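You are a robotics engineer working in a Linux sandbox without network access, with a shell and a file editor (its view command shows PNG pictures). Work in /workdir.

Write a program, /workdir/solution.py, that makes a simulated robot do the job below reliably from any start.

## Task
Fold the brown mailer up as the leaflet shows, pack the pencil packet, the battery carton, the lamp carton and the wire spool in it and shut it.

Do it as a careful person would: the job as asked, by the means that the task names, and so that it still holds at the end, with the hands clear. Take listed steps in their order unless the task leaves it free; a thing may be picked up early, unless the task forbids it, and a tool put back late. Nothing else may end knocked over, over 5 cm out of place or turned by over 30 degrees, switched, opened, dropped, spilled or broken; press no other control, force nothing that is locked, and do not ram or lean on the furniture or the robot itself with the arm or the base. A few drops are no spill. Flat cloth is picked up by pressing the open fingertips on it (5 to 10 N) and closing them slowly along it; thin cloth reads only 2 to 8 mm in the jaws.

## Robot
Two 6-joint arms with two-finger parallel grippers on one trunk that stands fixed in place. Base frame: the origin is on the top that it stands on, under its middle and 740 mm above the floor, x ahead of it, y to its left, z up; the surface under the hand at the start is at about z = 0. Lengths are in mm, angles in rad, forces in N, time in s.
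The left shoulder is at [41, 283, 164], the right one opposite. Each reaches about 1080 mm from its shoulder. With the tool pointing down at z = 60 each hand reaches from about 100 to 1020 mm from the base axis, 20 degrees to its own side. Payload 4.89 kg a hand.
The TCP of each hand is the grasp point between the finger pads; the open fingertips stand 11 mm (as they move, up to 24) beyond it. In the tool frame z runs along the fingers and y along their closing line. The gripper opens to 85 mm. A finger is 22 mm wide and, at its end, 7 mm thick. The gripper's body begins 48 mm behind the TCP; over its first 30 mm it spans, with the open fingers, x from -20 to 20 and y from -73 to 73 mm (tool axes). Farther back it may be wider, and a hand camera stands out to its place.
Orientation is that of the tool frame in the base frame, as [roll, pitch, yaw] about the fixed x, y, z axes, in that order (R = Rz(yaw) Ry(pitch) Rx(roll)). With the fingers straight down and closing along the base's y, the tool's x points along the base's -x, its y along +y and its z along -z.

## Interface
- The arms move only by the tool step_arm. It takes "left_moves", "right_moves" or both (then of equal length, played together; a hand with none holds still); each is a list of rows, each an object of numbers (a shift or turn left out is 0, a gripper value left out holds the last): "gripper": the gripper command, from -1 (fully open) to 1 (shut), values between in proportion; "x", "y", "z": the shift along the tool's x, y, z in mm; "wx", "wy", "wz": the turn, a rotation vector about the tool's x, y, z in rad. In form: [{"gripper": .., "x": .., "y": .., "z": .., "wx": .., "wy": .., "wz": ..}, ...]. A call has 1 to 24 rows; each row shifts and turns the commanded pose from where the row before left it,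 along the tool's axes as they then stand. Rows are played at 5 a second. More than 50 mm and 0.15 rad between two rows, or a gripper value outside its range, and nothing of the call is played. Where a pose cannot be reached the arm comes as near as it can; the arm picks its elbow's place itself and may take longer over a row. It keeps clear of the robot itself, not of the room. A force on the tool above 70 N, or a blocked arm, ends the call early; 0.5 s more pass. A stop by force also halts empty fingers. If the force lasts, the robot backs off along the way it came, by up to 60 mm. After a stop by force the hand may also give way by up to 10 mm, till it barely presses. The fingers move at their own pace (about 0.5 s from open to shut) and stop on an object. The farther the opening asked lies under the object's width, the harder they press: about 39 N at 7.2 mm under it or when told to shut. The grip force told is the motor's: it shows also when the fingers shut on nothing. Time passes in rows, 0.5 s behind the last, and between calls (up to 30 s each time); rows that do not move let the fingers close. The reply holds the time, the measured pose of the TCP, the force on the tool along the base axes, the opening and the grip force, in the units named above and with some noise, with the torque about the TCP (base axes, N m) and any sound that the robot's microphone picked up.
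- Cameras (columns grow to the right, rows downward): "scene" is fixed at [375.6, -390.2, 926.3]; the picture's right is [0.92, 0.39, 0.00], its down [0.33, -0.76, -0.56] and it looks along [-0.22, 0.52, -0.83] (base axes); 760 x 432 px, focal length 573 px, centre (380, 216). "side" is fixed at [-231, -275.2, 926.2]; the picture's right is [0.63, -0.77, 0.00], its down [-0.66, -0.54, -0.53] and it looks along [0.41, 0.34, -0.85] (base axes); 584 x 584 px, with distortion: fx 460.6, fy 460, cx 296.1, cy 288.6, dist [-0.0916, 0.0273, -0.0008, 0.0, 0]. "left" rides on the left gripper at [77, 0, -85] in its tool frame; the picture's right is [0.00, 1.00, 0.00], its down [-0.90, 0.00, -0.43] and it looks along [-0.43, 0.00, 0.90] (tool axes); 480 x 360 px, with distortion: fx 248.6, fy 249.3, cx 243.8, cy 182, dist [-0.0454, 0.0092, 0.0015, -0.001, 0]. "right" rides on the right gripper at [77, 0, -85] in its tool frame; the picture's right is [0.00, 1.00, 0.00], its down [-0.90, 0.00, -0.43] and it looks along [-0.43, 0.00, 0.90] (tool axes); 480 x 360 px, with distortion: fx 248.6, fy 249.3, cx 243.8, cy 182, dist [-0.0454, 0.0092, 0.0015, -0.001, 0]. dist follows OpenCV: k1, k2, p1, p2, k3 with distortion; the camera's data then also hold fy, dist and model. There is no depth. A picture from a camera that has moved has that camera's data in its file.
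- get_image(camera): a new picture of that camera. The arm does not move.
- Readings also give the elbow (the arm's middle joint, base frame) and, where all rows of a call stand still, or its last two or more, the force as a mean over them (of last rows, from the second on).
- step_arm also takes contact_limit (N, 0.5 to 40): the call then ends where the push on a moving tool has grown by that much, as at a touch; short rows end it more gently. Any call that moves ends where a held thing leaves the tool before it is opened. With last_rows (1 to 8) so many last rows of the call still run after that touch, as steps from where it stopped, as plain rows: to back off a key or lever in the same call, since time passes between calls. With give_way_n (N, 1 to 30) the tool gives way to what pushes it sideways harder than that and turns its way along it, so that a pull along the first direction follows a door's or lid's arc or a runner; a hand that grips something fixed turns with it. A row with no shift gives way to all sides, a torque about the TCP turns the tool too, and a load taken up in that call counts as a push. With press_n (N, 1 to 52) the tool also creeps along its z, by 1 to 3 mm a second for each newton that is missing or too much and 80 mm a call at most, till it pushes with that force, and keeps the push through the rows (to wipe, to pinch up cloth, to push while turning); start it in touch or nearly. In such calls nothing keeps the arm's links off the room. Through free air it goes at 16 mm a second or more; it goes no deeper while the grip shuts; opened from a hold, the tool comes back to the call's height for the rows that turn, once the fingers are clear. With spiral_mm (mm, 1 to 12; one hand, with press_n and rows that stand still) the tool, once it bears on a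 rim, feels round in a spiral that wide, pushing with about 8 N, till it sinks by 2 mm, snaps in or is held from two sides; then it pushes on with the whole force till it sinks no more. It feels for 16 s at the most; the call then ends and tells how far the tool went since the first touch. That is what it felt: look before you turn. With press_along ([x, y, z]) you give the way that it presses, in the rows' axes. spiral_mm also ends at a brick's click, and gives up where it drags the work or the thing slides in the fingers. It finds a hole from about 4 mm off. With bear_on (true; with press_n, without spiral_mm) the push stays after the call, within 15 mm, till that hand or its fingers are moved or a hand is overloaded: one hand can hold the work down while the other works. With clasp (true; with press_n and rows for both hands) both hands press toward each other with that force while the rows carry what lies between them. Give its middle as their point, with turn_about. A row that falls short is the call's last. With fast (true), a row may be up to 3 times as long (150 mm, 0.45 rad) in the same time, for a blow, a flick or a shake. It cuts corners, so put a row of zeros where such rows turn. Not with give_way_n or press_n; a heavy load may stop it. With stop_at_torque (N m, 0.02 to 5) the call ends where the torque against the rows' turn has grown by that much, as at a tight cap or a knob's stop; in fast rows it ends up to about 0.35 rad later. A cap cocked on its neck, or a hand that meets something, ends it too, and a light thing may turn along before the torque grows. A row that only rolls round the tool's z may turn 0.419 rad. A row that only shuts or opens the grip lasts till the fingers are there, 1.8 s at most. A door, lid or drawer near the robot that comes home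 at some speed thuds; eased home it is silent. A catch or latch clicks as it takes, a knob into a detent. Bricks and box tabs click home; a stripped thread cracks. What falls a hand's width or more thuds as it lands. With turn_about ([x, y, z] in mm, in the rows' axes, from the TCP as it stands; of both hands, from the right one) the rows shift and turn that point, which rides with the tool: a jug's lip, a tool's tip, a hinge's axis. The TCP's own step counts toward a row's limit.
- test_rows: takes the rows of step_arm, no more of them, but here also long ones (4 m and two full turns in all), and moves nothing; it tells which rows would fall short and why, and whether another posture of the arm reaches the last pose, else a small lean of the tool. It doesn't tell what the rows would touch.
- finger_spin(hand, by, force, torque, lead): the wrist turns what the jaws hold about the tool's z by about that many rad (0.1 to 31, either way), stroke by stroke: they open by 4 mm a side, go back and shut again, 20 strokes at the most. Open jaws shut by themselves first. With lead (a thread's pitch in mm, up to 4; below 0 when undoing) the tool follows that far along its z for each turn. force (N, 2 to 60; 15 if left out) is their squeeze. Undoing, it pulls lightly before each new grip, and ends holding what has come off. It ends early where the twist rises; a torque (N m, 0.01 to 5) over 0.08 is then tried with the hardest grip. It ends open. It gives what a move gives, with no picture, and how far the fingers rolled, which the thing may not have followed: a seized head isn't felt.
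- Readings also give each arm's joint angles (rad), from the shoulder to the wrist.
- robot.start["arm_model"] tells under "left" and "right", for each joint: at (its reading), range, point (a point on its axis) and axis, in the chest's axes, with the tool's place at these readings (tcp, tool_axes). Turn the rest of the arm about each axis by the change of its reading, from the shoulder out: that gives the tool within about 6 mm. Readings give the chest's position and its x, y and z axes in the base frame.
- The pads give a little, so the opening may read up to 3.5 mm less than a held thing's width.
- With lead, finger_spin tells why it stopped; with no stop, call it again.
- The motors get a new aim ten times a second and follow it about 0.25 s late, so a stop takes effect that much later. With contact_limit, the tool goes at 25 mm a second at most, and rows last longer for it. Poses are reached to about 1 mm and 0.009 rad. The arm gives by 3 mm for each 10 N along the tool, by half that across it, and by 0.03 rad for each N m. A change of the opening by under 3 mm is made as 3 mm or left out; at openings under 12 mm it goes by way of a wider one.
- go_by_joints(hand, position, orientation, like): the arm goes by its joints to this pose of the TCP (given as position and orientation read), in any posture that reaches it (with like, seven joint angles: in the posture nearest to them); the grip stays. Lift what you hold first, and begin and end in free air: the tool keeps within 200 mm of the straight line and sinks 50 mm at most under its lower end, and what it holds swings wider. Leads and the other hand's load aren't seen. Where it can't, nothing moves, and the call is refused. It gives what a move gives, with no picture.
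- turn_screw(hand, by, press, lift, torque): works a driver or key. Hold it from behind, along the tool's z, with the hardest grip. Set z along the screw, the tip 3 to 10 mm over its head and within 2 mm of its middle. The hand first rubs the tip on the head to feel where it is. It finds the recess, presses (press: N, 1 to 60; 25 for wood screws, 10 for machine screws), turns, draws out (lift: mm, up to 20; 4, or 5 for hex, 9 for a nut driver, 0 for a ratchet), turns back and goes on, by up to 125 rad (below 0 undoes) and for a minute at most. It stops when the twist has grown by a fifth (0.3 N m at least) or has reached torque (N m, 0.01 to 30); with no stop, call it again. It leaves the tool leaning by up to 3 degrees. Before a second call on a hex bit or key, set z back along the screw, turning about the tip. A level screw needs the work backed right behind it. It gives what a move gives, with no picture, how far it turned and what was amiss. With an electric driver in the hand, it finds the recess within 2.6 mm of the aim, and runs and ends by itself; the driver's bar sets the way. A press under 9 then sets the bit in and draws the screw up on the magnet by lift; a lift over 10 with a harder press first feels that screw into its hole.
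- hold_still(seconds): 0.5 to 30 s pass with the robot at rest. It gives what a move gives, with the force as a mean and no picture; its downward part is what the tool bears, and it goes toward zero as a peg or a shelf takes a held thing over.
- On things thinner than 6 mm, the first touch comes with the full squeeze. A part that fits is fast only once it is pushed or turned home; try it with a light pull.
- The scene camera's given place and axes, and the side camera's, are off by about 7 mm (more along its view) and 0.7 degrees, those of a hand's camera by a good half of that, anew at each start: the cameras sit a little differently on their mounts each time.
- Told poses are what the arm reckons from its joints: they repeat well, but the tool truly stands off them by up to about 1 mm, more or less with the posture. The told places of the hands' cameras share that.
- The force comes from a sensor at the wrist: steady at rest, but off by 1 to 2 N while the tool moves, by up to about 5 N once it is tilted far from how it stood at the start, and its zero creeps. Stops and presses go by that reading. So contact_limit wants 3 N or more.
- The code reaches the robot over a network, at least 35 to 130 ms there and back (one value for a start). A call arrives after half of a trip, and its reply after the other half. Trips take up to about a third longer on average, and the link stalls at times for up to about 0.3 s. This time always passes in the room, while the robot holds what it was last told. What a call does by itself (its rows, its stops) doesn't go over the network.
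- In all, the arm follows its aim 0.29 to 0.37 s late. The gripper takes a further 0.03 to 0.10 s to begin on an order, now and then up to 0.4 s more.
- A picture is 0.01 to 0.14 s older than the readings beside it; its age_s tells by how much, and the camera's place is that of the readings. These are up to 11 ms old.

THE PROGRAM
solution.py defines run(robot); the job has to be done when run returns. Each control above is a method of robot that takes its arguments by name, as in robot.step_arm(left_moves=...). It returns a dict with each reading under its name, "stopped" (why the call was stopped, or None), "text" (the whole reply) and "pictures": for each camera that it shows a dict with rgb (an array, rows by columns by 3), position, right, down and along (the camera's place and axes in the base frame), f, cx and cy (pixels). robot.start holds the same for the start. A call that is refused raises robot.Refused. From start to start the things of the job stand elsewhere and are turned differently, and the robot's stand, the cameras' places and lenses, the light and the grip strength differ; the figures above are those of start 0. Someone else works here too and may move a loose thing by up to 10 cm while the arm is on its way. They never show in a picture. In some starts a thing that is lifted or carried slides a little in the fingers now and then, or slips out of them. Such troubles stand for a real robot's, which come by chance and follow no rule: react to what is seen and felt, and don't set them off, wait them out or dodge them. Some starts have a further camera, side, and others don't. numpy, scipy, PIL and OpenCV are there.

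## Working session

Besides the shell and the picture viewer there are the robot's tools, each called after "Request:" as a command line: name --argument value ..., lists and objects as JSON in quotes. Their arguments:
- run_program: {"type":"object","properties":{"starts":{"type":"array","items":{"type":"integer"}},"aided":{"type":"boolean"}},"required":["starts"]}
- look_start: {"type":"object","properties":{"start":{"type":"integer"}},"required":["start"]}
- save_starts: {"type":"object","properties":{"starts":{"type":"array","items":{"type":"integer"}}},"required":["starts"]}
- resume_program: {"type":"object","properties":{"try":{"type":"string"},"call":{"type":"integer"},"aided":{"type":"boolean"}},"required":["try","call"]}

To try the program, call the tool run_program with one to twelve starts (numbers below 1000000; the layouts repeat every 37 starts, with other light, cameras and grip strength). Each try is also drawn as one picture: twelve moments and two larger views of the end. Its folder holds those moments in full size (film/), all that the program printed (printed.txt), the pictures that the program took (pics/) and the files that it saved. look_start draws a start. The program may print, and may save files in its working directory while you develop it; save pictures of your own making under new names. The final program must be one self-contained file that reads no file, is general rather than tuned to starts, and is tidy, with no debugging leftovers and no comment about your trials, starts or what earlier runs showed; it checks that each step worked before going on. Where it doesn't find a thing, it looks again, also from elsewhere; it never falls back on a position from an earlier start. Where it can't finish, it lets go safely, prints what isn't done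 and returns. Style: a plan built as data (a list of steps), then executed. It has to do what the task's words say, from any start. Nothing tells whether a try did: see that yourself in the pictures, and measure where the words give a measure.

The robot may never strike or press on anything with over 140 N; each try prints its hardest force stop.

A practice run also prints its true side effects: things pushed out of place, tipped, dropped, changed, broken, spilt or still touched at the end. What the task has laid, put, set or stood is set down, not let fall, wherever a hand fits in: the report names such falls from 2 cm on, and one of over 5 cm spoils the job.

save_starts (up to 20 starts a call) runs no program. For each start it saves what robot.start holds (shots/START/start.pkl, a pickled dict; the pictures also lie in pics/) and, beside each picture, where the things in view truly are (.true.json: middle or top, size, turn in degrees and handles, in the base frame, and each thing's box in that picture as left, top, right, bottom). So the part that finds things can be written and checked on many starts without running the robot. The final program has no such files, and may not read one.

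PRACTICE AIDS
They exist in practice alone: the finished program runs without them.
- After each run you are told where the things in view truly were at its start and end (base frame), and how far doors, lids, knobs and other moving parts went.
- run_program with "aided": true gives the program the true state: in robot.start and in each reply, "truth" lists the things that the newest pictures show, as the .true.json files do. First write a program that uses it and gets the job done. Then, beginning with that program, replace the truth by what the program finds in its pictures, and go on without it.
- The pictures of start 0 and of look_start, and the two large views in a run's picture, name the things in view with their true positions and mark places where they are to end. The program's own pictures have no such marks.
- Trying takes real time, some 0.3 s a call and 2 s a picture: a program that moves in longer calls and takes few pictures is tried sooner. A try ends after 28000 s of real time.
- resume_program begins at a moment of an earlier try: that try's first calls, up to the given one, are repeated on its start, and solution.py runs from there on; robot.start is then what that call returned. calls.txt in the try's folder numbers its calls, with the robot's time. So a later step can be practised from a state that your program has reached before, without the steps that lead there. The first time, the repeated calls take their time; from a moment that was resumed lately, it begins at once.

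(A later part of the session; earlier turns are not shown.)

```bash
cd /workdir/dev; sed -n 1,340p steps.py
```

```text
# ---------------------------------------------------------------- finding the blank

PARKED = {'left': TABLE.at(400, 400, 288), 'right': TABLE.at(400, -120, 288)}
SURVEY = {'left': [TABLE.at(230, 200, 280, 0, (15, 0), OPEN), TABLE.at(230, 110, 260, -90, (0, 0), OPEN),
                   TABLE.at(250, 170, 250, -165, (-10, 0), OPEN)],
          'right': [TABLE.at(240, 130, 250, 170, (-10, 0), OPEN), TABLE.at(230, 190, 260, 90, (0, 0), OPEN),
                    TABLE.at(215, 150, 280, 0, (15, 0), OPEN)]}


def come_out(job):
    """Bring the hands over the leaflet and out from under the shelf."""
    hands = job.hands
    hands.move(**{hand: [raised(hands.pose[hand], 288)] for hand in HANDS})
    hands.move(left=[TABLE.at(400, 260, 288)], right=[PARKED['right']])
    hands.try_grip()


def pads_in_camera(start, hand):
    """The open fingers' pads in the axes of the hand's camera, as it is told to sit."""
    camera = start['pictures'][hand]
    axes = np.array([camera[name] for name in ('right', 'down', 'along')])
    offset = np.subtract(start[hand + '_position'], camera['position'])
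    return [(pad @ read_axes(start, hand).T + offset) @ axes.T for pad in PADS]


def find_blank(job):
    """Look at the flat blank from three sides with each hand, and learn from that how the cameras sit."""
    hands, views, whites = job.hands, {}, {}
    hands.move(right=[PARKED['right']])
    for hand in HANDS:
        pictures = []
        for pose in SURVEY[hand]:
            hands.move(**{hand: [pose]})
            pictures.append(job.picture(hand))
        if hand == 'left':
            hands.move(left=[TABLE.at(340, 260, 288, -60), PARKED['left']])
        whites[hand] = white_of(pictures)
        views[hand] = [View(picture, whites[hand], np.zeros(6)) for picture in pictures]
    card = np.vstack([view.meet(np.argwhere(view.card() > 0.5)[:, ::-1], 3) for view in views['left']])
    guess = search(views['left'], Place(*np.median(card, axis=0)[:2], 0), {}, 120, 180)
    fit = fit_cameras(views, {hand: pads_in_camera(job.robot.start, hand) for hand in HANDS}, guess)
    if fit.share < 0.5:
        raise Trouble('the blank was not made out')
    job.box = Place(*fit.values[:3])
    job.cameras = {hand: (whites[hand], mount) for hand, mount in zip(HANDS, fit.values[3:].reshape(2, 6))}


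# ---------------------------------------------------------------- back wall and front wall

FLAT_PLACE = Place(115, 196, -12)       # where the lid's crease is broken
BACK_PLACE = Place(185, 194, -14)       # the back wall's
WALL_PLACE = Place(263, 194, -14)       # where the front wall, the ears and the right side are folded
SIDE_PLACE = Place(245, 62, -18)        # the left side
SHUT_PLACE = Place(270, 105, -6)        # where the box is packed and shut


def other(hand):
    return 'right' if hand == 'left' else 'left'


def against(box, point, normal, yaw, lean, overlap, gap=0.0):
    """Pose of fingers that touch a panel at a point; normal points from the panel to them.

    Open fingers touch it with the one that stands nearer to the front of the box."""
    pose = box.at(*point, yaw, lean, gap)
    normal = np.r_[box.axes @ normal[:2], normal[2]]
    axes = attitude(pose)
    x, y, z = axes.T @ normal
    pose[:3] += normal * (1.5 + FINGER * abs(x) + (3.75 if gap else 7.5) * abs(y) + overlap * max(z, 0))
    if gap:
        pose[:3] += (gap / 2 + 3.75) * axes[:, 1] * np.sign(axes[:2, 1] @ box.axes[:, 0])
    return pose


def rub_up(hands, hand, crease, length, yaw, force, first, top):
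    """Lift a flat flap by rubbing a fingertip up its edge; the crease's u points out along the flap.

    A first short stroke leaves the edge standing off the table, so that the finger has a safe hold for the
    second. Gives how much farther out than expected the edge was felt."""
    def finger(out, z):
        return crease.at(FINGER + out, 0, z, yaw)

    def push():
        return (hands.force(hand) - zero)[:2] @ crease.axes[:, 0]

    hands.travel(80, **{hand: finger(length + 6, 20)})
    zero = hands.force(hand)
    shift, rest = 0.0, 0
    for _ in range(5):
        reach = length + shift + (5 if rest else 6)
        hands.move(step=8, **{hand: [finger(reach, z) for z in (hands.pose[hand][2], 4, 1.5 if rest else -1)]})
        low = hands.measured(hand)[2]
        while push() < force - 1:
            reach -= min(2.0, (force - push()) / 4)
            if reach < length - 14:
                raise Trouble('the edge of the card was not felt')
            hands.move(step=3, **{hand: [finger(reach, low - 0.1)]})
        if not rest:
            shift = crease.local(hands.measured(hand))[0] - FINGER - length
        radius = (reach - shift) / unit(rest)[0]
        centre = shift, low - radius * unit(rest)[1]
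        angles = np.arange(rest + 5, (top if rest else first) + 1, 5)
        hands.move(step=length / 10, **{hand: [finger(*radius * unit(angle) + centre) for angle in angles]})
        if push() < 1.5:
            force += 1
        elif rest:
            return shift
        else:
            rest = 5
    raise Trouble('the flap kept slipping off the finger')


def push_over(length, top):
    """(distance from the crease, height) of a fingertip that slips behind a lifted flap and pushes it over."""
    radius = 0.73 * length
    angles = np.linspace(90, top, int(top - 80) // 10 + 1)
    arc = [radius * unit(angle) + 1.5 * unit(angle - 90) + (0, 1.5) for angle in angles]
    return [(0.33 * length, radius + 1), (0.13 * length, radius)] + arc


def slide_blank(job):
    """Draw the flat blank to where both hands reach its tuck flap, clear of the leaflet and the tray."""
    hands = job.hands
    hands.travel(250, left=PARKED['left'])
    for _ in range(6):
        job.look('right', overhead)
        box = job.box
        goal = np.array([357 - 0.4 * max(box.angle, 0) - 291 * unit(box.angle)[0], 200 - 0.6 * box.angle])
        shift = goal - box.xy
        if abs(shift[0]) < 9 and abs(shift[1]) < 16:
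            return
        spots = [box.at(u, v, 20, 45 - box.angle)
                 for u, v in ((160, -55), (160, 0), (160, 55), (192, -113), (192, 113), (205, 0))]
        start = min(spots, key=lambda spot: np.linalg.norm(spot[:2] + shift / 2 - (250, 100)))
        hands.travel(120, right=start)
        start[2] = hands.press('right', 12)
        hands.move(step=15, right=[start + np.r_[shift * 1.2, np.zeros(5)]])
        hands.lift('right', 30)
        job.box = Place(*goal, box.angle)
    raise Trouble('the blank could not be drawn into place')


def lift_flap(job):
    """Hold the lid down and stand the tuck flap up, so that there is something to take the blank by."""
    hands = job.hands
    slide_blank(job)
    v = np.clip(-20 - 1.2 * job.box.angle, -40, 10)
    hands.travel(60, right=resting(job.box.at(156, v, 30, 90, (-17, -20))))
    hands.press('right')
    job.confirm('left', overhead)
    job.box = job.box.shifted(rub_up(hands, 'left', job.box.shifted(237, v), 54, 0, 10, 25, 55), 0)
    crease = job.box.shifted(237 + FINGER, v)
    hands.move(step=12, left=[crease.at(d, np.interp(d, [-10, 30], [25, 0]), z) for d, z in push_over(54, 110)])
    hands.move(step=15, left=[crease.at(30, 25, 45), crease.at(30, 25, 75)])


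def lift_lid(job):
    """Take the blank by its tuck flap, draw it into place, and break the creases of the lid and the back wall."""
    hands = job.hands

    def holding(wall, lid, gap=0.0, drawn=6, place=None):
        u, z = (59.3, 1.5) + 63.1 * unit(wall) + 114.6 * unit(lid)
        return backed((place or job.box).at(u, 35, z, -90, (0.25 * wall, 0), gap), drawn)

    def draw(goal, lid, holder, force):
        hands.lift('right', 25)
        hands.move(step=15, right=np.linspace(hands.pose['right'], resting(holder), 6)[1:],
                   left=[holding(0, lid, place=job.box.toward(goal, share)) for share in np.linspace(0.2, 1, 5)])
        job.box = goal
        hands.press('right', force)

    hands.travel(75, left=job.box.at(245, 35, 7, -90, gap=70))
    hands.move(step=4, left=[holding(0, 0, gap) for gap in (30, 18)])
    hands.grip('left', 1.5, 6)
    draw(FLAT_PLACE, 0, FLAT_PLACE.at(80, -55, 25, 30, (-6, -15)), 14)
    hands.move(step=15, left=[holding(0, lid) for lid in np.linspace(7.5, 90, 12)])
    hands.move(step=15, left=[holding(0, lid) for lid in (80, 70, 60, 55)])
    draw(BACK_PLACE, 55, BACK_PLACE.at(-15, -45, 25, 20, (-19, 0)), 30)
    way = np.linspace((0, 55), (82, 112), 10)
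    hands.move(step=15, left=[holding(*angles) for angles in way[1:]])
    hands.move(step=15, left=[holding(*angles) for angles in np.linspace(way[-1], (36, 74), 6)[1:]])
    hands.set_gap('left', 24)
    hands.move(left=[holding(36, 74, 24, 30), holding(36, 76, 24, 70)])


def push_back_wall(job):
    """Push the lid upright from behind, slide down it, and press the back wall over; the right hand stays the lid."""
    hands, box = job.hands, job.box

    def behind(angle, reach, lean, yaw=-140):
        along, normal = np.insert(unit(angle), 1, 0), np.insert(unit(angle - 90), 1, 0)
        return against(box, (59.3, 35, 1.5) + reach * along, normal, yaw, (lean, 0), 0)

    if 'right' not in hands.pressing:
        hands.travel(25, right=resting(box.at(-15, -45, 25, 20, (-19, 0))))
        hands.press('right', 30)
    directions = np.cumsum([job.folds[name] for name in ('back wall', 'lid', 'tuck flap')])
    u, z = (59.3, 1.5) + sum(length * unit(angle) for length, angle in zip((63.1, 114.6, 54), directions))
    rising = [box.at(u + 30, 35, z - 24, -110), box.at(118, 35, 186, -125, (14, 0)), box.at(100, 35, 180, -140, (28, 0))]
    hands.move(left=[raised(rising[0], z + 30)])
    hands.move(step=20, left=rising)
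    hands.move(step=15, left=[box.at(u, 35, z, -135, (lean, 0))
                              for u, z, lean in ((107, 110, 30), (118, 65, 27), (121, 36, 24))])
    way = [behind(angle, 50, np.interp(angle, [56, 95], [24, 32]), np.interp(angle, [56, 95], [-135, -150]))
           for angle in np.linspace(56, 164, 12)]
    hands.move(step=10, left=way)
    hands.move(step=12, left=way[-2:2:-1])
    hands.move(step=12, left=[behind(*point) for point in ((78, 75, 34), (66, 120, 30), (62, 170, 18), (60, 225, 0), (62, 270, 0))])


def shove_box(job):
    """Push the box out to where both hands reach its walls, with the open fingers at the foot of the back wall."""
    hands, box = job.hands, job.box

    def pushing(place, u):
        return place.at(u, -12, 7, 0, (-6, 0), 70)

    hands.travel(15, right=box.at(10, -40, 15, 0, (-6, 0), 30))
    hands.move(right=[pushing(box, 36)])
    hands.move(left=[TABLE.at(390, 210, 285, -90)])
    hands.move(step=15, right=[pushing(box.toward(WALL_PLACE.shifted(1, 5), share), 47) for share in np.linspace(0, 1, 5)])
    job.box = WALL_PLACE
    hands.move(right=[pushing(WALL_PLACE, 20)])
    hands.move(left=[TABLE.at(350, 320, 255, -60)])
    job.look('right')
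    if job.box.distance(WALL_PLACE) > 15 or abs(job.box.angle - WALL_PLACE.angle) > 6:
        raise Trouble('the box did not follow the push')


def raise_front_wall(job):
    hands, box = job.hands, job.box
    hands.move(right=[box.at(-90, -110, 80, 90), box.at(-120, -90, 80, 180)])
    if 'left' not in hands.pressing:
        hands.travel(250, left=box.at(17, 13, 25, -12, (4, 10)))
        hands.press('left', 36, 8 * box.axes[:, 0])
    if job.folds['front wall'] < 30:
        box = job.box = box.shifted(-rub_up(hands, 'right', box.shifted(-59, -55, 180), 60.5, 0, 13, 25, 55), 0)
    else:
        hands.travel(80, right=box.at(-140, -55, 20, 180))
    way = []
    for d, z in push_over(60.5, 166):
        share = np.interp(d, [-10, 30], [1, 0])
        way.append(box.at(-59 - FINGER - d, -55 - 15 * share, z + 2 * share, 180, (0, -18 * share)))
    hands.move(step=10, right=way)
    hands.move(step=12, right=way[-2:1:-1])
    hands.move(step=3, right=[way[1], way[0]])
    hands.move(right=[way[0] + (-10, -20, 40, 0, 0, 0, 0)])
    hands.lift('left', 95)


# ---------------------------------------------------------------- ears and side walls

def hold_floor(job, hand):
    """Have the other hand hold the box down, on its own side, while this hand works."""
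    hands, holder = job.hands, other(hand)
    if holder not in hands.pressing:
        job.look(hand)
        hands.travel(95, **{holder: job.box.at(2, 48 if holder == 'left' else -142, 25)})
        hands.press(holder, 30)
        job.confirm(hand)


# Yaw, lean (along u, outward) and opening of the hand that folds an ear: as it starts, and from half way on.
EAR_ATTITUDES = {('right', -1): ((90, -4, 5, 0), (0, 0, 14, 0)), ('right', 1): ((90, -10, 32, 0), (0, 0, 12, 0)),
                 ('left', -1): ((90, 22, 0, 52), (90, 17, 4, 28)), ('left', 1): ((90, -12, 32, 0), (0, 0, 4, 0))}


def fold_ear(job, hand, end):
    """Push an ear round its crease till it nearly lies on its wall; end is -1 in front, 1 at the back."""
    hold_floor(job, hand)
    hands, box, side = job.hands, job.box, SIDE[hand]
    first, last = np.array(EAR_ATTITUDES[hand, end]) * (-side, 1, side, 1)
    up, inward, out = np.array([[end * 0.34, 0, 0.94], [-end * 0.94, 0, 0.34], [0, side, 0]])

    def finger(angle):
        along, normal = unit(angle) @ [out, inward], unit(angle - 90) @ [out, inward]
        point = (end * 59, side * 94.5, 1.5) + np.interp(angle, [0, 60, 100, 140], [40, 24, 16, 9]) * up + 42 * along
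        yaw, *lean, gap = first + np.interp(angle, [10, 80], [0, 1]) * (last - first)
        return against(box, point, normal, yaw, lean, 16, gap)

    start = finger(-26) + np.r_[box.axes[:, 0] * (-3 if first[3] else 11 * end), 4 * (end < 0), np.zeros(4)]
    outside = start + np.r_[(28 if end > 0 else 0) * box.axes @ out[:2], np.zeros(5)]
    hands.lift(hand, 110)
    hands.travel(110, **{hand: backed(outside, 70) if end > 0 else raised(start, 70)})
    hands.move(step=15, **{hand: [outside, start]})
    hands.move(step=15, **{hand: [finger(angle) for angle in np.linspace(-5, 162, 11)]})
    hands.move(step=15, **{hand: [finger(angle) for angle in (145, 128, 110, 90, 68)] + [backed(finger(60), 80)]})


def rolling(box, side, outer, inner, reach, lean, gap=None, yaw=0):
    """Pose with the inner fingertip on the inner wall, so far from its crease, for these directions of both walls."""
    point = 62.8 * unit(outer) + 7.5 * unit(outer + 12) + reach * unit(inner) + 1.5 * unit(inner - 90) + (0, 1.5)
    point += np.interp(inner, [140, 165], [np.interp(yaw, [0, 45], [7.5, FINGER]), 0]) * unit(-lean)
    gap = (1.5 - point[0]) / unit(lean)[0] if gap is None else gap
    out, z = point + gap / 2 * unit(-lean)
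    return box.at(0, side * (98.2 + out), z, -side * yaw, (0, side * lean), gap)


RAISING = [(0, 56, 47, 14, 0, 90), (0, 60, 42, 22, 0, 90), (0, 64, 36, 28, 0, 90), (0, 68, 26, 28, 0, 90),
           (15, 83, 25, 28, 0, 90), (30, 98, 24, 28, 0, 90), (42, 110, 24, 28, 0, 45), (55, 121, 24, 28, 0),
           (70, 138, 29, 28, 40), (82, 154, 33, 28, 42), (90, 170, 33, 27), (90, 190, 34, 20)]
SINKING = [(90, 205, 40, 14), (90, 218, 45, 8), (90, 230, 49, 3), (90, 240, 52, 0)]


def raise_side(job, hand):
    """Lift the side wall's end, sweep the outer wall upright and lay the inner wall over the ears."""
    hands, side = job.hands, SIDE[hand]
    shift = rub_up(hands, hand, job.box.shifted(0, side * 168.5, side * 90), 60, -180 * side, 8, 40, 50)
    job.box = job.box.shifted(0, side * shift)
    for point in RAISING:
        hands.move(step=10, **{hand: [rolling(job.box, side, *point)]})


def square_walls(job):
    """Draw the two left ears together with the open fingertips, which stands both walls upright, and bear on them."""
    hands, box = job.hands, job.box

    def tips(gap, sunk):
        return box.at(0, 104, np.interp(gap, [23, 46, 67, 85], [53.5, 61, 65, 67]) - sunk, -90, (0, -8), gap)

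    hands.move(left=[raised(hands.pose['left'], 90), tips(OPEN, -25)])
    hands.move(step=5, left=[tips(OPEN, -5), tips(OPEN, 5)])
    hands.move(left=[tips(gap, 5.5) for gap in np.linspace(80, 25, 12)])
    ease_walls(job, 1.0)


def ease_walls(job, slack):
    """Press the left ears down to the floor, then let them rise so that the side wall fits between the walls."""
    hands = job.hands
    hands.move(step=3, left=[raised(hands.pose['left'], 44.0)])
    hands.move(step=3, left=[raised(hands.pose['left'], hands.measured('left')[2] + slack)])
    hands.pressing.add('left')


def sink_side(job, hand):
    """Swing the inner wall down, squeeze it so that its tabs slide to their slots, and draw it down into them."""
    hands, box, side = job.hands, job.box, SIDE[hand]
    clicks = hands.clicks
```

```bash
cd /workdir/dev; sed -n 341,700p steps.py
```

```text
    hands.move(step=10, **{hand: [rolling(box, side, *point) for point in SINKING]})
    for push, slack in ((15, 2.2), (19, 0.0), (23, 1.2), (28, 1.0)):
        for gap, middle in ((31, 84.2), (26, 86.5), (21, 88), (17, 90), (0, 94.5), (14, 95)):
            hands.move(step=10, **{hand: [box.at(0, side * middle, 16, gap=gap)]})
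        gap = max(0.0, 11.5 - 7.2 * push / hands.strength[hand])
        hands.set_gap(hand, gap)
        hands.move(step=3, **{hand: [box.at(0, side * 95, 2, gap=gap)]})
        hands.move(step=3, **{hand: [box.at(0, side * 95, 7, gap=gap)]})
        if hands.clicks > clicks:
            return
        hands.set_gap(hand, 16)
        hands.move(step=5, **{hand: [box.at(0, side * 87, 8, gap=31)]})
        if hand == 'right':
            ease_walls(job, slack)
    raise Trouble(f'the tabs of the {hand} side did not click')


def press_side(job, hand):
    """Let go of the finished side wall and press its tabs right home."""
    hands, box, side = job.hands, job.box, SIDE[hand]
    hands.set_gap(hand, 16)
    hands.move(step=8, **{hand: [box.at(0, side * 89, 15, gap=32)]})
    if hand == 'right':
        hands.lift('left', 100)
    hands.lift(hand, 80)
    hands.move(**{hand: [box.at(0, side * 87, 80)]})
    hands.move(step=3, **{hand: [box.at(0, side * 87, 55)]})
    hands.lift(hand, 80)


def fold_side(job, hand):
    """Fold a side's outer wall up and its inner wall down over the ears, till its tabs click into the floor."""
    if hand == 'right':
        hold_floor(job, hand)
    else:
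        hold_box(job, SIDE_PLACE)
    raise_side(job, hand)
    if hand == 'right':
        square_walls(job)
    sink_side(job, hand)
    press_side(job, hand)
    job.folds.update({'front wall': 90, 'back wall': 90, f'{hand} front ear': 90, f'{hand} back ear': 90})


def hold_box(job, place):
    """Have the right hand take the finished right wall, slide the box to a place and bear on it."""
    hands = job.hands
    if 'right' in hands.pressing and job.box.distance(place) < 15:
        return
    if 'right' not in hands.pressing:
        job.look('left')
        hands.travel(80, right=job.box.at(0, -94.5, 80, gap=36))
        if hands.move(step=5, touch=10, right=[job.box.at(0, -94.5, 32, gap=36)]):
            raise Trouble('the fingers missed the wall')
        hands.grip('right', 6, 13)
    if place.xy[1] > job.box.xy[1]:
        hands.move(left=[TABLE.at(330, 330, 200, -45)])
    hands.move(step=3, right=[raised(hands.pose['right'], 32.5)])
    hands.move(step=15, right=[job.box.toward(place, share).at(0, -94.5, 32.5) for share in np.linspace(0, 1, 5)])
    job.box = place
    hands.move(step=3, right=[place.at(0, -94.5, 25)])
    hands.pressing.add('right')
    job.confirm('left')


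def flatten_ear(job, end):
    """Press a left ear flat on its upright wall, so that it springs back no farther than square."""
    hold_box(job, SIDE_PLACE)
    hands, box = job.hands, job.box
    axes = np.array([[0, 1, 0], [-end, 0, 0]])

    def finger(angle):
        point = (end * 59, 94.5, 24) + 42 * unit(angle) @ axes
        return against(box, point, unit(angle - 90) @ axes, 0, (-18 * end, 4), 0)

    hands.travel(90, left=finger(40))
    hands.move(step=15, left=[finger(angle) for angle in np.linspace(60, 176, 8)])
    hands.move(step=15, left=[finger(angle) for angle in (150, 128, 110, 90, 68)] + [raised(finger(60), 90)])


# ---------------------------------------------------------------- packing

TRAY_VIEW = TABLE.at(150, -90, 150, -70, gap=OPEN)
SEARCH_VIEWS = [TRAY_VIEW, TABLE.at(190, -110, 250, -70, gap=OPEN), TABLE.at(260, -120, 250, 0, (8, 0), OPEN),
                TABLE.at(190, 90, 250, 0, (8, 0), OPEN)]


def place_box(job):
    """Slide the box to where it is packed, and take the right arm out of the left one's way."""
    hold_box(job, SHUT_PLACE)
    hands = job.hands
    hands.move(step=3, right=[raised(hands.pose['right'], 32)])
    hands.set_gap('right', 24)
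    hands.lift('right', 90)
    hands.move(right=[job.box.at(0, -180, 130), TABLE.at(360, -130, 230, -60), TABLE.at(440, -50, 290, -60)])
    job.find_packed()


def seek(job, name):
    """Find a thing that is still to be packed, first on the tray and then round it."""
    job.hands.travel(130, left=job.box.at(-80, 0, 130, gap=OPEN))
    for pose in SEARCH_VIEWS:
        job.hands.move(left=[pose])
        thing = find_thing(job.view('left'), name, 4)
        if thing:
            return thing
    raise Trouble(f'the {name} was not found')


def free_spot(job, size, u, v):
    """The spot near (u, v) on the floor of the box with the most room for a thing and the fingers beside it."""
    def fill(image, solid, value):
        pixels = solid[:len(solid) // 2, 1::-1] + np.array(image.shape[::-1]) // 2
        return cv2.fillConvexPoly(image, np.round(pixels).astype(np.int32), value)

    def outline(size):
        return disc(size[0], 0) if size[0] == size[1] else block(*size)

    floor = fill(np.zeros((121, 201), np.uint8), block(112, 178, 0), 1)
    for thing in job.packed.values():
        turned = outline(thing.size) @ turn([0, 0, thing.place.angle - job.box.angle]).T
        fill(floor, turned + (*job.box.local(thing.place.xy), 0), 0)
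    needed = fill(fill(np.zeros((101, 81), np.uint8), outline(size), 1), block(2 * FINGER, size[1] + 24, 0), 1)
    room = cv2.erode(cv2.distanceTransform(floor, cv2.DIST_L2, 5), needed, borderValue=0)
    us, vs = np.mgrid[-60:61, -100:101]
    merit = np.minimum(room, 4) - 0.15 * np.hypot(us - u, vs - v) - 100 * ((np.abs(us - u) > 8) | (np.abs(vs) > 35))
    return us.flat[merit.argmax()], vs.flat[merit.argmax()]


def pack(job, name, u, v, lean, more_lean=0, turned=0):
    """Take a thing across its width and lay it near (u, v) in the box, the hand leaning away from the nearer wall.

    The round spool is taken with more lean and set down turned, which keeps the hand off the robot's stand."""
    hands = job.hands

    def holding(place, z, gap=0.0, more=0):
        return resting(place.at(0, 0, z, 0, (lean + more, 0), gap))

    def taking(thing, z):
        angle = 20 if thing.size[0] == thing.size[1] else wrap(thing.place.angle + 90, 180) - 90
        return holding(Place(*thing.place.xy, angle), z, thing.size[1] + 12, more_lean)

    thing = seek(job, name)
    for _ in range(4):
        hands.travel(110, left=taking(thing, 60))
        seen, thing = thing, find_thing(job.view('left'), name, 4)
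        if thing and thing.place.distance(seen.place) < 8:
            break
        thing = thing or seek(job, name)
    width = thing.size[1]
    hands.move(left=[taking(thing, 60), taking(thing, 36)])
    if hands.move(step=5, touch=6, left=[taking(thing, 8)]):
        raise Trouble(f'the fingers met something beside the {name}')
    hands.grip('left', width - 4, width + 3)
    hands.carrying = True
    spot = job.box.shifted(*free_spot(job, thing.size, u, v), turned)
    hands.travel(85, left=holding(spot.shifted(-60, -40), 85))
    hands.move(left=[holding(spot, 85)])
    spot = spot.shifted(-slipped(job, name, spot, 81), 0)
    hands.move(step=20, left=[holding(spot, 85), holding(spot, 30)])
    hands.move(step=4, touch=4, left=[holding(spot, 3)])
    hands.carrying = False
    hands.set_gap('left', width + 9)
    hands.lift('left', 90)
    job.find_packed()
    if name not in job.packed:
        raise Trouble(f'the {name} is not in the box')


def slipped(job, name, spot, z):
    """How far along its length the held thing sits off the spot over which the hand holds it."""
    held = find_thing(job.view('left'), name, z - 1, spot)
    return float(np.clip(spot.local(held.place.xy)[0], -15, 15)) if held else 0.0


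def spread(job):
    """Push the two packed things apart with the backs of the fingers."""
    hands, box = job.hands, job.box

    def between(z, gap):
        return box.at(14, -1, z, 0, (-7, 0), gap)

    hands.move(left=[between(90, 0), between(36, 0)])
    if not hands.move(step=5, touch=5, left=[between(14, 0)]):
        hands.move(left=[between(14, gap) for gap in (20, 40, 64)])
        hands.set_gap('left', 50)
    hands.lift('left', 90)
    job.find_packed()


def check_packed(job):
    job.find_packed()
    missing = [name for name in THINGS if name not in job.packed]
    if missing:
        raise Trouble('not seen in the box: ' + ', '.join(missing))


# ---------------------------------------------------------------- the lid

HINGE = np.array([61.0, 64.6])      # the lid's crease on the upright back wall
LID = 114.6


def hold_lid(job, hand):
    """Slip the fingers down over the tuck flap and take the lid by its end, upright."""
    hands, side = job.hands, SIDE[hand]
    if hand in hands.pressing:
        return
    if other(hand) in hands.pressing:
        hands.set_gap(other(hand), 50)
        hands.lift(other(hand), 250)
        hands.move(**{other(hand): [job.box.at(60, -170 * side, 250)]})
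    job.look('left')
    box = job.box

    def over(u, z, gap):
        return box.at(u, side * 58, HINGE[1] + LID + z, -90 * side, (0, 8 * side), gap)

    hands.move(left=[box.at(0, 150, 250, -45) if hand == 'left' else box.at(70, 170, 200)], right=[box.at(90, -170, 220)])
    hands.travel(HINGE[1] + LID + 70, **{hand: over(82, 70, OPEN)})
    hands.move(step=15, **{hand: [over(82, 25, OPEN)]})
    hands.move(step=5, **{hand: [over(72, 20, 45), over(HINGE[0], 15, 16)]})
    hands.move(step=6, **{hand: [over(HINGE[0], -11, 16)]})
    hands.grip(hand, 1.5, 6)
    hands.move(step=2, **{hand: [over(HINGE[0], -14, 0)]})
    hands.pressing.add(hand)
    job.folds['lid'] = 0.0


def fold_wing(job, hand):
    """Push a wing of the upright lid round its crease and press it flat on the lid."""
    hold_lid(job, other(hand))
    hands, box, side = job.hands, job.box, SIDE[hand]
    axes = np.array([[0, side, 0], [-1, 0, 0]])

    def finger(angle):
        point = (HINGE[0], side * 87, HINGE[1] + 68) + 41 * unit(angle) @ axes
        lean = (np.interp(angle, [30, 120], [0, -18]), side * np.interp(angle, [60, 150], [20, 12]))
        return against(box, point, unit(angle - 90) @ axes, 0, lean, 18)

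    hands.travel(190, **{hand: finger(-28)})
    hands.move(step=15, **{hand: [finger(angle) for angle in np.linspace(-8, 178, 12)]})
    hands.move(step=15, **{hand: [finger(angle) for angle in (150, 128, 110, 90, 72)]})
    hands.move(step=15, **{hand: [box.at(45, side * 135, 150, 0, (0, side * 8))]})
    hands.move(**{hand: [box.at(62, side * 120, 215)]})


def flap_point(lid, flap, reach):
    """(u, z) of a point on the tuck flap, for these directions of the lid and the flap."""
    return HINGE + LID * unit(lid) + reach * unit(flap)


def steady_box(job):
    """Bear on the outer edge of the left wall, clear of the lid's way."""
    hands = job.hands
    if 'left' not in hands.pressing:
        hands.move(left=[job.box.at(40, 170, max(220, hands.pose['left'][2]))])
        job.confirm('left')
        hands.travel(110, left=job.box.at(-10, 102, 80, -90, (0, 24)))
        hands.move(step=3, left=[job.box.at(-10, 102, 58, -90, (0, 24))])
        hands.pressing.add('left')


def bend_flap(job):
    """With the right fingers on the tuck flap alone, tip the lid back and the flap forward."""
    hold_lid(job, 'right')
    hands, box = job.hands, job.box

    def holding(lid, flap, gap=0.0, reach=26):
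        u, z = flap_point(lid, flap, reach)
        return box.at(u, -40, z, 90, (90 - flap, 0), gap)

    hands.set_gap('right', 16)
    hands.move(step=10, right=[holding(90, 90, 16)])
    hands.grip('right', 1.5, 6)
    steady_box(job)
    hands.move(step=14, right=[holding(90 - 62 * share, 90 + 56 * share) for share in np.linspace(0.125, 1, 8)])
    hands.move(step=14, right=[holding(lid, flap) for lid, flap in ((45, 140), (60, 135), (75, 135))])
    hands.set_gap('right', 40)
    hands.move(right=[holding(75, 135, 40, 85)])


def closing(box, lid, bend, reach, lean):
    """Pose with one fingertip on the outside of the bent tuck flap and the other behind or on the lid."""
    point = flap_point(lid, lid + bend, reach) + 1.5 * unit(lid + bend - 90)
    across = unit(-lean)
    slope = across @ unit(lid - 90)
    gap = min(62.0, (1.5 - (point - HINGE) @ unit(lid - 90)) / max(slope, 0.01))
    u, z = point + gap / 2 * across
    return box.at(u, -25, z, 90, (lean, 0), gap)


def seating(box, lid, along, lean, gap):
    """Pose with the rear fingertip on the lid, so far from its crease."""
    u, z = HINGE + along * unit(lid) + 1.5 * unit(lid - 90) - gap / 2 * unit(-lean)
    return box.at(u, -25, z, 90, (lean, 0), gap)


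CLOSING = [(62, 50, 40, 10), (80, 60, 40, 10), (95, 66, 40, 10), (108, 76, 40, 8), (118, 90, 39, 4),
           (126, 102, 37, -2), (135, 110, 35, -8), (145, 112, 33, -14), (153, 112, 31, -18), (159, 111, 29, -20)]
SEATING = [(162, 78, -20, 46), (165, 80, -14, 52), (170, 84, -7, 58), (175, 88, 0, 62), (178, 88, 0, 62), (181, 88, 0, 62)]


def shut_lid(job):
    """Bring the lid down with its flap curled in behind the front wall, and press it home."""
    steady_box(job)
    hands, box = job.hands, job.box
    hands.travel(255, right=closing(box, *CLOSING[0]) + np.r_[box.axes @ (28, 0), np.zeros(5)])
    for point in CLOSING:
        hands.move(step=10, right=[closing(box, *point)])
    for point in SEATING:
        hands.move(step=8, right=[seating(box, *point)])
    hands.lift('right', 90)
    hands.move(right=[box.at(-42, -25, 80, 90)])
    hands.move(step=3, right=[box.at(-42, -25, 60.5, 90)])
    hands.lift('right', 100)
    hands.lift('left', 100)
    hands.move(right=[box.at(60, -150, 150)])
```

```bash
cd /workdir/dev; cat plan.py devjob.py T mont.py
```

```text
# ---------------------------------------------------------------- the plan

# A step with an eye (a hand and its vantage) is done once that hand sees each of its folds, which are given with
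# their least and their usual angle. The other steps check their own outcome.
Step = namedtuple('Step', 'what action args eye folds tries', defaults=((), None, None, 3))


def side_folds(hand):
    return {f'{hand} outer wall': (84, 90), f'{hand} wall top': (60, 90), f'{hand} inner wall': (60, 90)}


PLAN = [
    Step('bring the hands out', come_out),
    Step('find the blank', find_blank),
    Step('lift the tuck flap', lift_flap, (), ('left', overhead), {'tuck flap': (30, 55)}, 4),
    Step('lift the lid and the back wall', lift_lid, (), ('left', overhead),
         {'back wall': (20, 32), 'lid': (15, 37), 'tuck flap': (-30, 6)}),
    Step('fold the back wall', push_back_wall, (), ('left', overhead),
         {'back wall': (54, 63), 'lid': (-30, -9), 'tuck flap': (-30, 0)}),
    Step('push the box out', shove_box),
    Step('fold the front wall', raise_front_wall, (), ('right', beside), {'front wall': (64, 75)}),
    Step('fold the right front ear', fold_ear, ('right', -1), ('right', beside), {'right front ear': (66, 82)}),
    Step('fold the right back ear', fold_ear, ('right', 1), ('right', beside), {'right back ear': (66, 82)}),
    Step('fold the left front ear', fold_ear, ('left', -1), ('left', beside), {'left front ear': (66, 82)}),
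    Step('fold the left back ear', fold_ear, ('left', 1), ('left', beside), {'left back ear': (66, 82)}),
    Step('fold the right side', fold_side, ('right',), ('right', beside), side_folds('right')),
    Step('square the left front ear', flatten_ear, (-1,), ('left', beside), {'left front ear': (70, 84)}),
    Step('square the left back ear', flatten_ear, (1,), ('left', beside), {'left back ear': (70, 88)}),
    Step('fold the left side', fold_side, ('left',), ('left', beside), side_folds('left')),
    Step('slide the box to the tray', place_box),
    Step('pack the pencil packet', pack, ('pencil packet', 8, 31, 0), tries=5),
    Step('pack the battery carton', pack, ('battery carton', 24, -33, -9), tries=5),
    Step('make room between them', spread),
    Step('pack the lamp carton', pack, ('lamp carton', 25, 9, -9), tries=5),
    Step('pack the wire spool', pack, ('wire spool', -25, -27, 14, 6, 8), tries=5),
    Step('count the packed things', check_packed),
    Step('fold the right wing', fold_wing, ('right',), ('right', over_lid), {'right wing': (72, 88)}),
    Step('fold the left wing', fold_wing, ('left',), ('left', over_lid), {'left wing': (72, 88)}),
    Step('bend the tuck flap', bend_flap, (), ('right', over_lid), {'tuck flap': (40, 59)}),
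    Step('shut the lid', shut_lid, (), ('left', beside), {'lid': (86, 90), 'tuck flap': (0, 90)}),
]


def attempt(job, action, *args):
    """Gives what an action reports as amiss; if it breaks off, the hands let go and that is reported."""
    try:
        return action(*args) or []
    except (Trouble, job.robot.Refused) as trouble:
        for hand in HANDS:
            try:
                job.hands.let_go(hand)
            except (Trouble, job.robot.Refused) as stuck:
                print(f'The {hand} hand could not draw back: {stuck}.')
        return [str(trouble)]


def carry_out(job, step):
    for _ in range(step.tries):
        faults = attempt(job, step.action, job, *step.args)
        if step.eye:
            short = attempt(job, job.check, *step.eye, step.folds)
            faults = short and faults + short
        if not faults:
            return True
        print(f'While trying to {step.what}: {"; ".join(faults)}.')
    return False


def run(robot):
    job = Job(robot)
    for index, step in enumerate(PLAN):
        if not carry_out(job, step):
            for hand in HANDS:
                attempt(job, job.hands.let_go, hand)
            print('Not done: ' + '; '.join(step.what for step in PLAN[index:]) + '.')
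            return
    print('The mailer is folded, packed and shut.')


# ================================================================ dev wrapper
import pickle, time, traceback
np.set_printoptions(suppress=True, linewidth=200, precision=1)


class Counter:
    def __init__(self, robot): self._r = robot; self.calls = 0; self.start = robot.start; self.Refused = robot.Refused; self.truth = robot.start.get('truth', []); self.last = None; self.fmax = 0; self.sounds = []
    def __getattr__(self, name):
        f = getattr(self._r, name)
        def call(*a, **k):
            self.calls += 1
            r = self.last = f(*a, **k)
            before = {t['name']: t for t in self.truth}; self.truth = r.get('truth', self.truth)
            if 'left_force' in r:
                self.fmax = max(self.fmax, *[np.linalg.norm(r[h + '_force']) for h in HANDS])
                self.sounds += re.findall(r'heard: ([^\n.]*)', r['text'])
            return r
        return call


OUT = None
def log(*a): print(*a, file=OUT, flush=True)
def short(n): return ''.join(w[0] for w in n.replace('lid wing', 'wing').split())
def truth_of(job):
    T = {t['name']: t for t in job.robot.truth}; m = T.get('brown mailer')
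    return (Place(*m['centre'][:2], wrap(m['yaw'] + 90)) if m else None), {n[13:].replace('lid wing', 'wing'): t['now'] for n, t in T.items() if 'now' in t and 'mailer' in n}, T
def note(job, text):
    b, F, T = truth_of(job); h = job.hands
    log('   %.0f' % h.reading['clock'], text, '(%.0f %.0f|%.0f)' % (*b.xy, b.angle) if b else '', *['%s=%.0f' % (short(n), a) for n, a in F.items() if abs(a) > .5 and not ('w' in n and abs(a - 90) < 6)], *['%s%s' % (k[0].upper(), np.round(h.force(k)).astype(int)) for k in HANDS], 'w%.0f/%.0f' % (h.opening('left'), h.opening('right')))


def dev_run(robot, state=None, until=None, before=None):
    global OUT, Fit, print_
    OUT = open('log.txt', 'w'); robot = Counter(robot); job = Job(robot); first = 0; job.tag = ''
    if state:
        st = pickle.loads(bytes.fromhex(state)); first = st['next']; robot.calls = st['calls']
        job.box = st['box'] and Place(*st['box']); job.folds = st['folds']; job.cameras = st['cameras']; job.packed = {n: Found(Place(*p), *rest) for n, (p, *rest) in st['packed'].items()}
        job.hands.__dict__.update(st['hands'])
    picture, look, fm, ft = job.picture, job.look, fit_mailer, find_thing
    def pic(hand):
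        p = picture(hand)
        pickle.dump(dict(pictures={hand: p}, truth=robot.truth, camera=job.cameras.get(hand), guess=job.box and (*job.box.xy, job.box.angle), believed=dict(job.folds)), open('%03d_%s_%s.pkl' % (robot.calls, hand[0], job.tag), 'wb'))
        return p
    fits = []
    def fit_m(*a): fits.append(fm(*a)); return fits[-1]
    def lk(hand, vantage=beside, changed=None):
        was = job.box; fits.clear()
        try: return look(hand, vantage, changed)
        finally:
            b, F, T = truth_of(job); f = max(fits[-6 if changed else -2:], key=lambda f: f.support) if fits else None
            if f: log('   look', robot.calls, hand[0], vantage.__name__, '(%.0f %.0f|%.0f)' % (*job.box.xy, job.box.angle), 'moved', np.r_[was.local(job.box.xy), job.box.angle - was.angle], 'err', b and np.r_[b.local(job.box.xy), job.box.angle - b.angle], 'n%d/%.2f x%d' % (f.support, f.share, len(fits)), *['%s=%.0f' % (short(n), job.folds[n]) for n in changed or ()])
    def find_t(view, name, z, near=None):
        g = ft(view, name, z, near); t = truth_of(job)[2].get(name)
        if g and (z > 3.5): log('   thing', robot.calls, name[:4], np.r_[g.place.xy, g.z, g.place.angle], '%.2f' % g.share, g.size[1], 'err', t and np.r_[g.place.xy - t['centre'][:2], g.z + g.size[2] / 2 - t['centre'][2]], 'off', near and near.local(g.place.xy))
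        return g
    job.picture, job.look = pic, lk; globals().update(fit_mailer=fit_m, find_thing=find_t, JOB=job)
    inner = attempt
    def att(job, action, *args):
        def wrapped(*a):
            try: return action(*a)
            except (Trouble, robot.Refused) as e:
                log('TROUBLE', robot.calls, e, [(f.name, f.lineno) for f in traceback.extract_tb(e.__traceback__)[1:4]], (job.hands.reading['stopped'] or '')[:150]); note(job, 'at trouble'); raise
        r = inner(job, wrapped, *args)
        if r: log('FAULT', r)
        return r
    globals()['attempt'] = att
    if before: before(job)
    for index, step in list(enumerate(PLAN))[first:until]:
        job.tag = 's%02d' % index; robot.fmax = 0; robot.sounds = []
        ok = carry_out(job, step); b, F, T = truth_of(job)
        log('S%02d' % index, 'ok' if ok else 'FAILED', step.what, 'call', robot.calls, 't%.0f F%.0f' % (job.hands.reading['clock'], robot.fmax), *['%s=%.0f/%s' % (short(n), job.folds[n], '%.0f' % F[n] if n in F else '-') for n in step.folds or ()], *robot.sounds,
            *(['%s%s' % (n[:3], np.r_[job.box.local(t.place.xy), wrap(t.place.angle - job.box.angle, 180)].round().astype(int)) for n, t in job.packed.items()] if step.action in (pack, spread, check_packed) else []))
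        h = job.hands
        open('s%02d.state' % index, 'w').write(pickle.dumps(dict(next=index + 1, calls=robot.calls, box=job.box and (*job.box.xy, job.box.angle), folds=job.folds, cameras=job.cameras, packed={n: ((*t.place.xy, t.place.angle), *t[1:]) for n, t in job.packed.items()},
            hands=dict(pose=h.pose, pressing=h.pressing, strength=h.strength, clicks=h.clicks, carrying=h.carrying)), 2).hex())
        if not ok:
            for hand in HANDS: attempt(job, job.hands.let_go, hand)
            break
    return job
#!/bin/bash
# T [n] [grep] [width] [run]: compact log of the newest run(s)
for d in /workdir/runs/${4:-$(ls /workdir/runs | tail -1 | cut -c1-3)}*; do echo "== $(basename $d)"; grep -E "${2:-.}" $d/log.txt | tail -${1:-30} | sed 's/  */ /g; s/\[ /[/g; s/\. / /g; s/\.\]/]/g' | cut -c1-${3:-150}; done
import sys,pickle,cv2,numpy as np
fs=sys.argv[2:]; cols=int(sys.argv[1]); ims=[]
for f in fs:
    r=pickle.load(open(f,'rb')); c=list(r['pictures'].values())[0]; im=c['rgb'][:,:,::-1].copy(); im=im if im.shape[:2]==(360,480) else im[36:396,140:620].copy() if im.shape[0]==432 else cv2.resize(im,(480,360)); cv2.putText(im,f.split('runs/')[-1][4:-4],(3,14),0,.45,(0,0,255)); ims.append(im)
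while len(ims)%cols: ims.append(ims[0]*0)
cv2.imwrite('/workdir/tmp/a.png',np.vstack([np.hstack(ims[i:i+cols]) for i in range(0,len(ims),cols)]))
```

```bash
cd /workdir/dev; ./mk dev; ls ../runs | tail -3; df -h /workdir | tail -1
```

```text
084_start6
085_start6
086_start6
/dev/vda        252G  2.7G   79G   4% /
```

Request:
run_program --starts '[15]' --aided true

```text
start 15: the program ran to its end; ended at 961 s after 565 calls; force stops 0; side effects: none; picture: runs/087_start15/film.png
truly, at the start (base frame, mm): brown mailer middle [50.0, 188.0, 2.0], turned -80.0 degrees; pencil packet middle [210.0, -141.0, 13.0], turned -88.0 degrees; brown mailer inside top [54.0, 189.0, 3.0], turned -80.0 degrees; battery carton middle [148.0, -128.0, 14.0], turned -96.0 degrees; lamp carton middle [85.0, -149.0, 13.0], turned -85.0 degrees; wire spool middle [20.0, -131.0, 14.0], turned -91.0 degrees; mailer leaflet middle [572.0, 107.0, 133.0], turned -77.0 degrees; calculator middle [620.0, -475.0, 10.0], turned -102.0 degrees; orange t-shirt middle [359.0, -441.0, 39.0], its own corners (two of the hem, then the upper outer ends) [[419.0, -417.0, 5.0], [368.0, -464.0, 5.0], [251.0, -430.0, 5.0], [334.0, -402.0, 5.0]], the middle of its top edge [343.0, -419.0, 80.0], 17% lying open; wind scoop middle [589.0, -136.0, 713.0], turned -1.0 degrees
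truly, at the end (base frame, mm): brown mailer middle [222.0, 116.0, 2.0], turned -89.0 degrees; pencil packet middle [230.0, 187.0, 12.0], turned -2.0 degrees; brown mailer inside top [226.0, 116.0, 3.0], turned -89.0 degrees; battery carton middle [225.0, 82.0, 13.0], turned -16.0 degrees; lamp carton middle [243.0, 140.0, 12.0], turned -12.0 degrees; wire spool middle [188.0, 139.0, 13.0], turned -112.0 degrees; brown mailer tuck flap middle [291.0, 117.0, 194.0], turned to 61.3 degrees (shut 90.0, open 0.0); brown mailer right lid wing middle [274.0, 29.0, 127.0], turned to 89.1 degrees (shut 90.0, open 0.0); brown mailer left lid wing middle [272.0, 204.0, 127.0], turned to 88.8 degrees (shut 90.0, open 0.0); brown mailer lid middle [295.0, 117.0, 120.0], turned to -16.9 degrees (shut 90.0, open 0.0); brown mailer right wall top middle [223.0, 21.0, 64.0], turned to 91.5 degrees (shut 90.0, open 0.0); brown mailer left wall top middle [221.0, 211.0, 64.0], turned to 93.2 degrees (shut 90.0, open 0.0); brown mailer right back ear middle [255.0, 21.0, 31.0], turned to 89.5 degrees (shut 90.0, open 0.0); brown mailer right outer wall middle [223.0, 17.0, 33.0], turned to 89.6 degrees (shut 90.0, open 0.0); brown mailer right inner wall middle [223.0, 24.0, 33.0], turned to 87.8 degrees (shut 90.0, open 0.0); brown mailer left back ear middle [253.0, 211.0, 31.0], turned to 89.5 degrees (shut 90.0, open 0.0)
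truly, parts that move: brown mailer tuck flap turns from 90 (shut) to 0 (open) degrees: -0 at the start, -41.3 to 117.2 on the way, 61.3 at the end; brown mailer lid turns from 90 (shut) to 0 (open) degrees: -0 at the start, -59.2 to 88.9 on the way, -16.9 at the end; brown mailer left lid wing turns from 90 (shut) to 0 (open) degrees: 0 at the start, -0.5 to 172 on the way, 88.8 at the end; brown mailer right lid wing turns from 90 (shut) to 0 (open) degrees: 0 at the start, -1.3 to 172 on the way, 89.1 at the end; brown mailer back wall turns from 90 (shut) to 0 (open) degrees: -0 at the start, -0.1 to 147.4 on the way, 91.1 at the end; brown mailer right back ear turns from 90 (shut) to 0 (open) degrees: 0 at the start, -27.2 to 158.4 on the way, 89.5 at the end; brown mailer right outer wall turns from 90 (shut) to 0 (open) degrees: -0 at the start, -0.2 to 101.2 on the way, 89.6 at the end; brown mailer right wall top turns from 90 (shut) to 0 (open) degrees: 0 at the start, -0.1 to 99.2 on the way, 91.5 at the end
While trying to bend the tuck flap: the tuck flap stands at 15 degrees.
While trying to bend the tuck flap: the mailer has moved; the tuck flap stands at -1 degrees.
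The right hand could not draw back: the right hand fell short of its pose.
While trying to bend the tuck flap: the right fingers shut to 28 mm; the tuck flap stands at 19 degrees.
```

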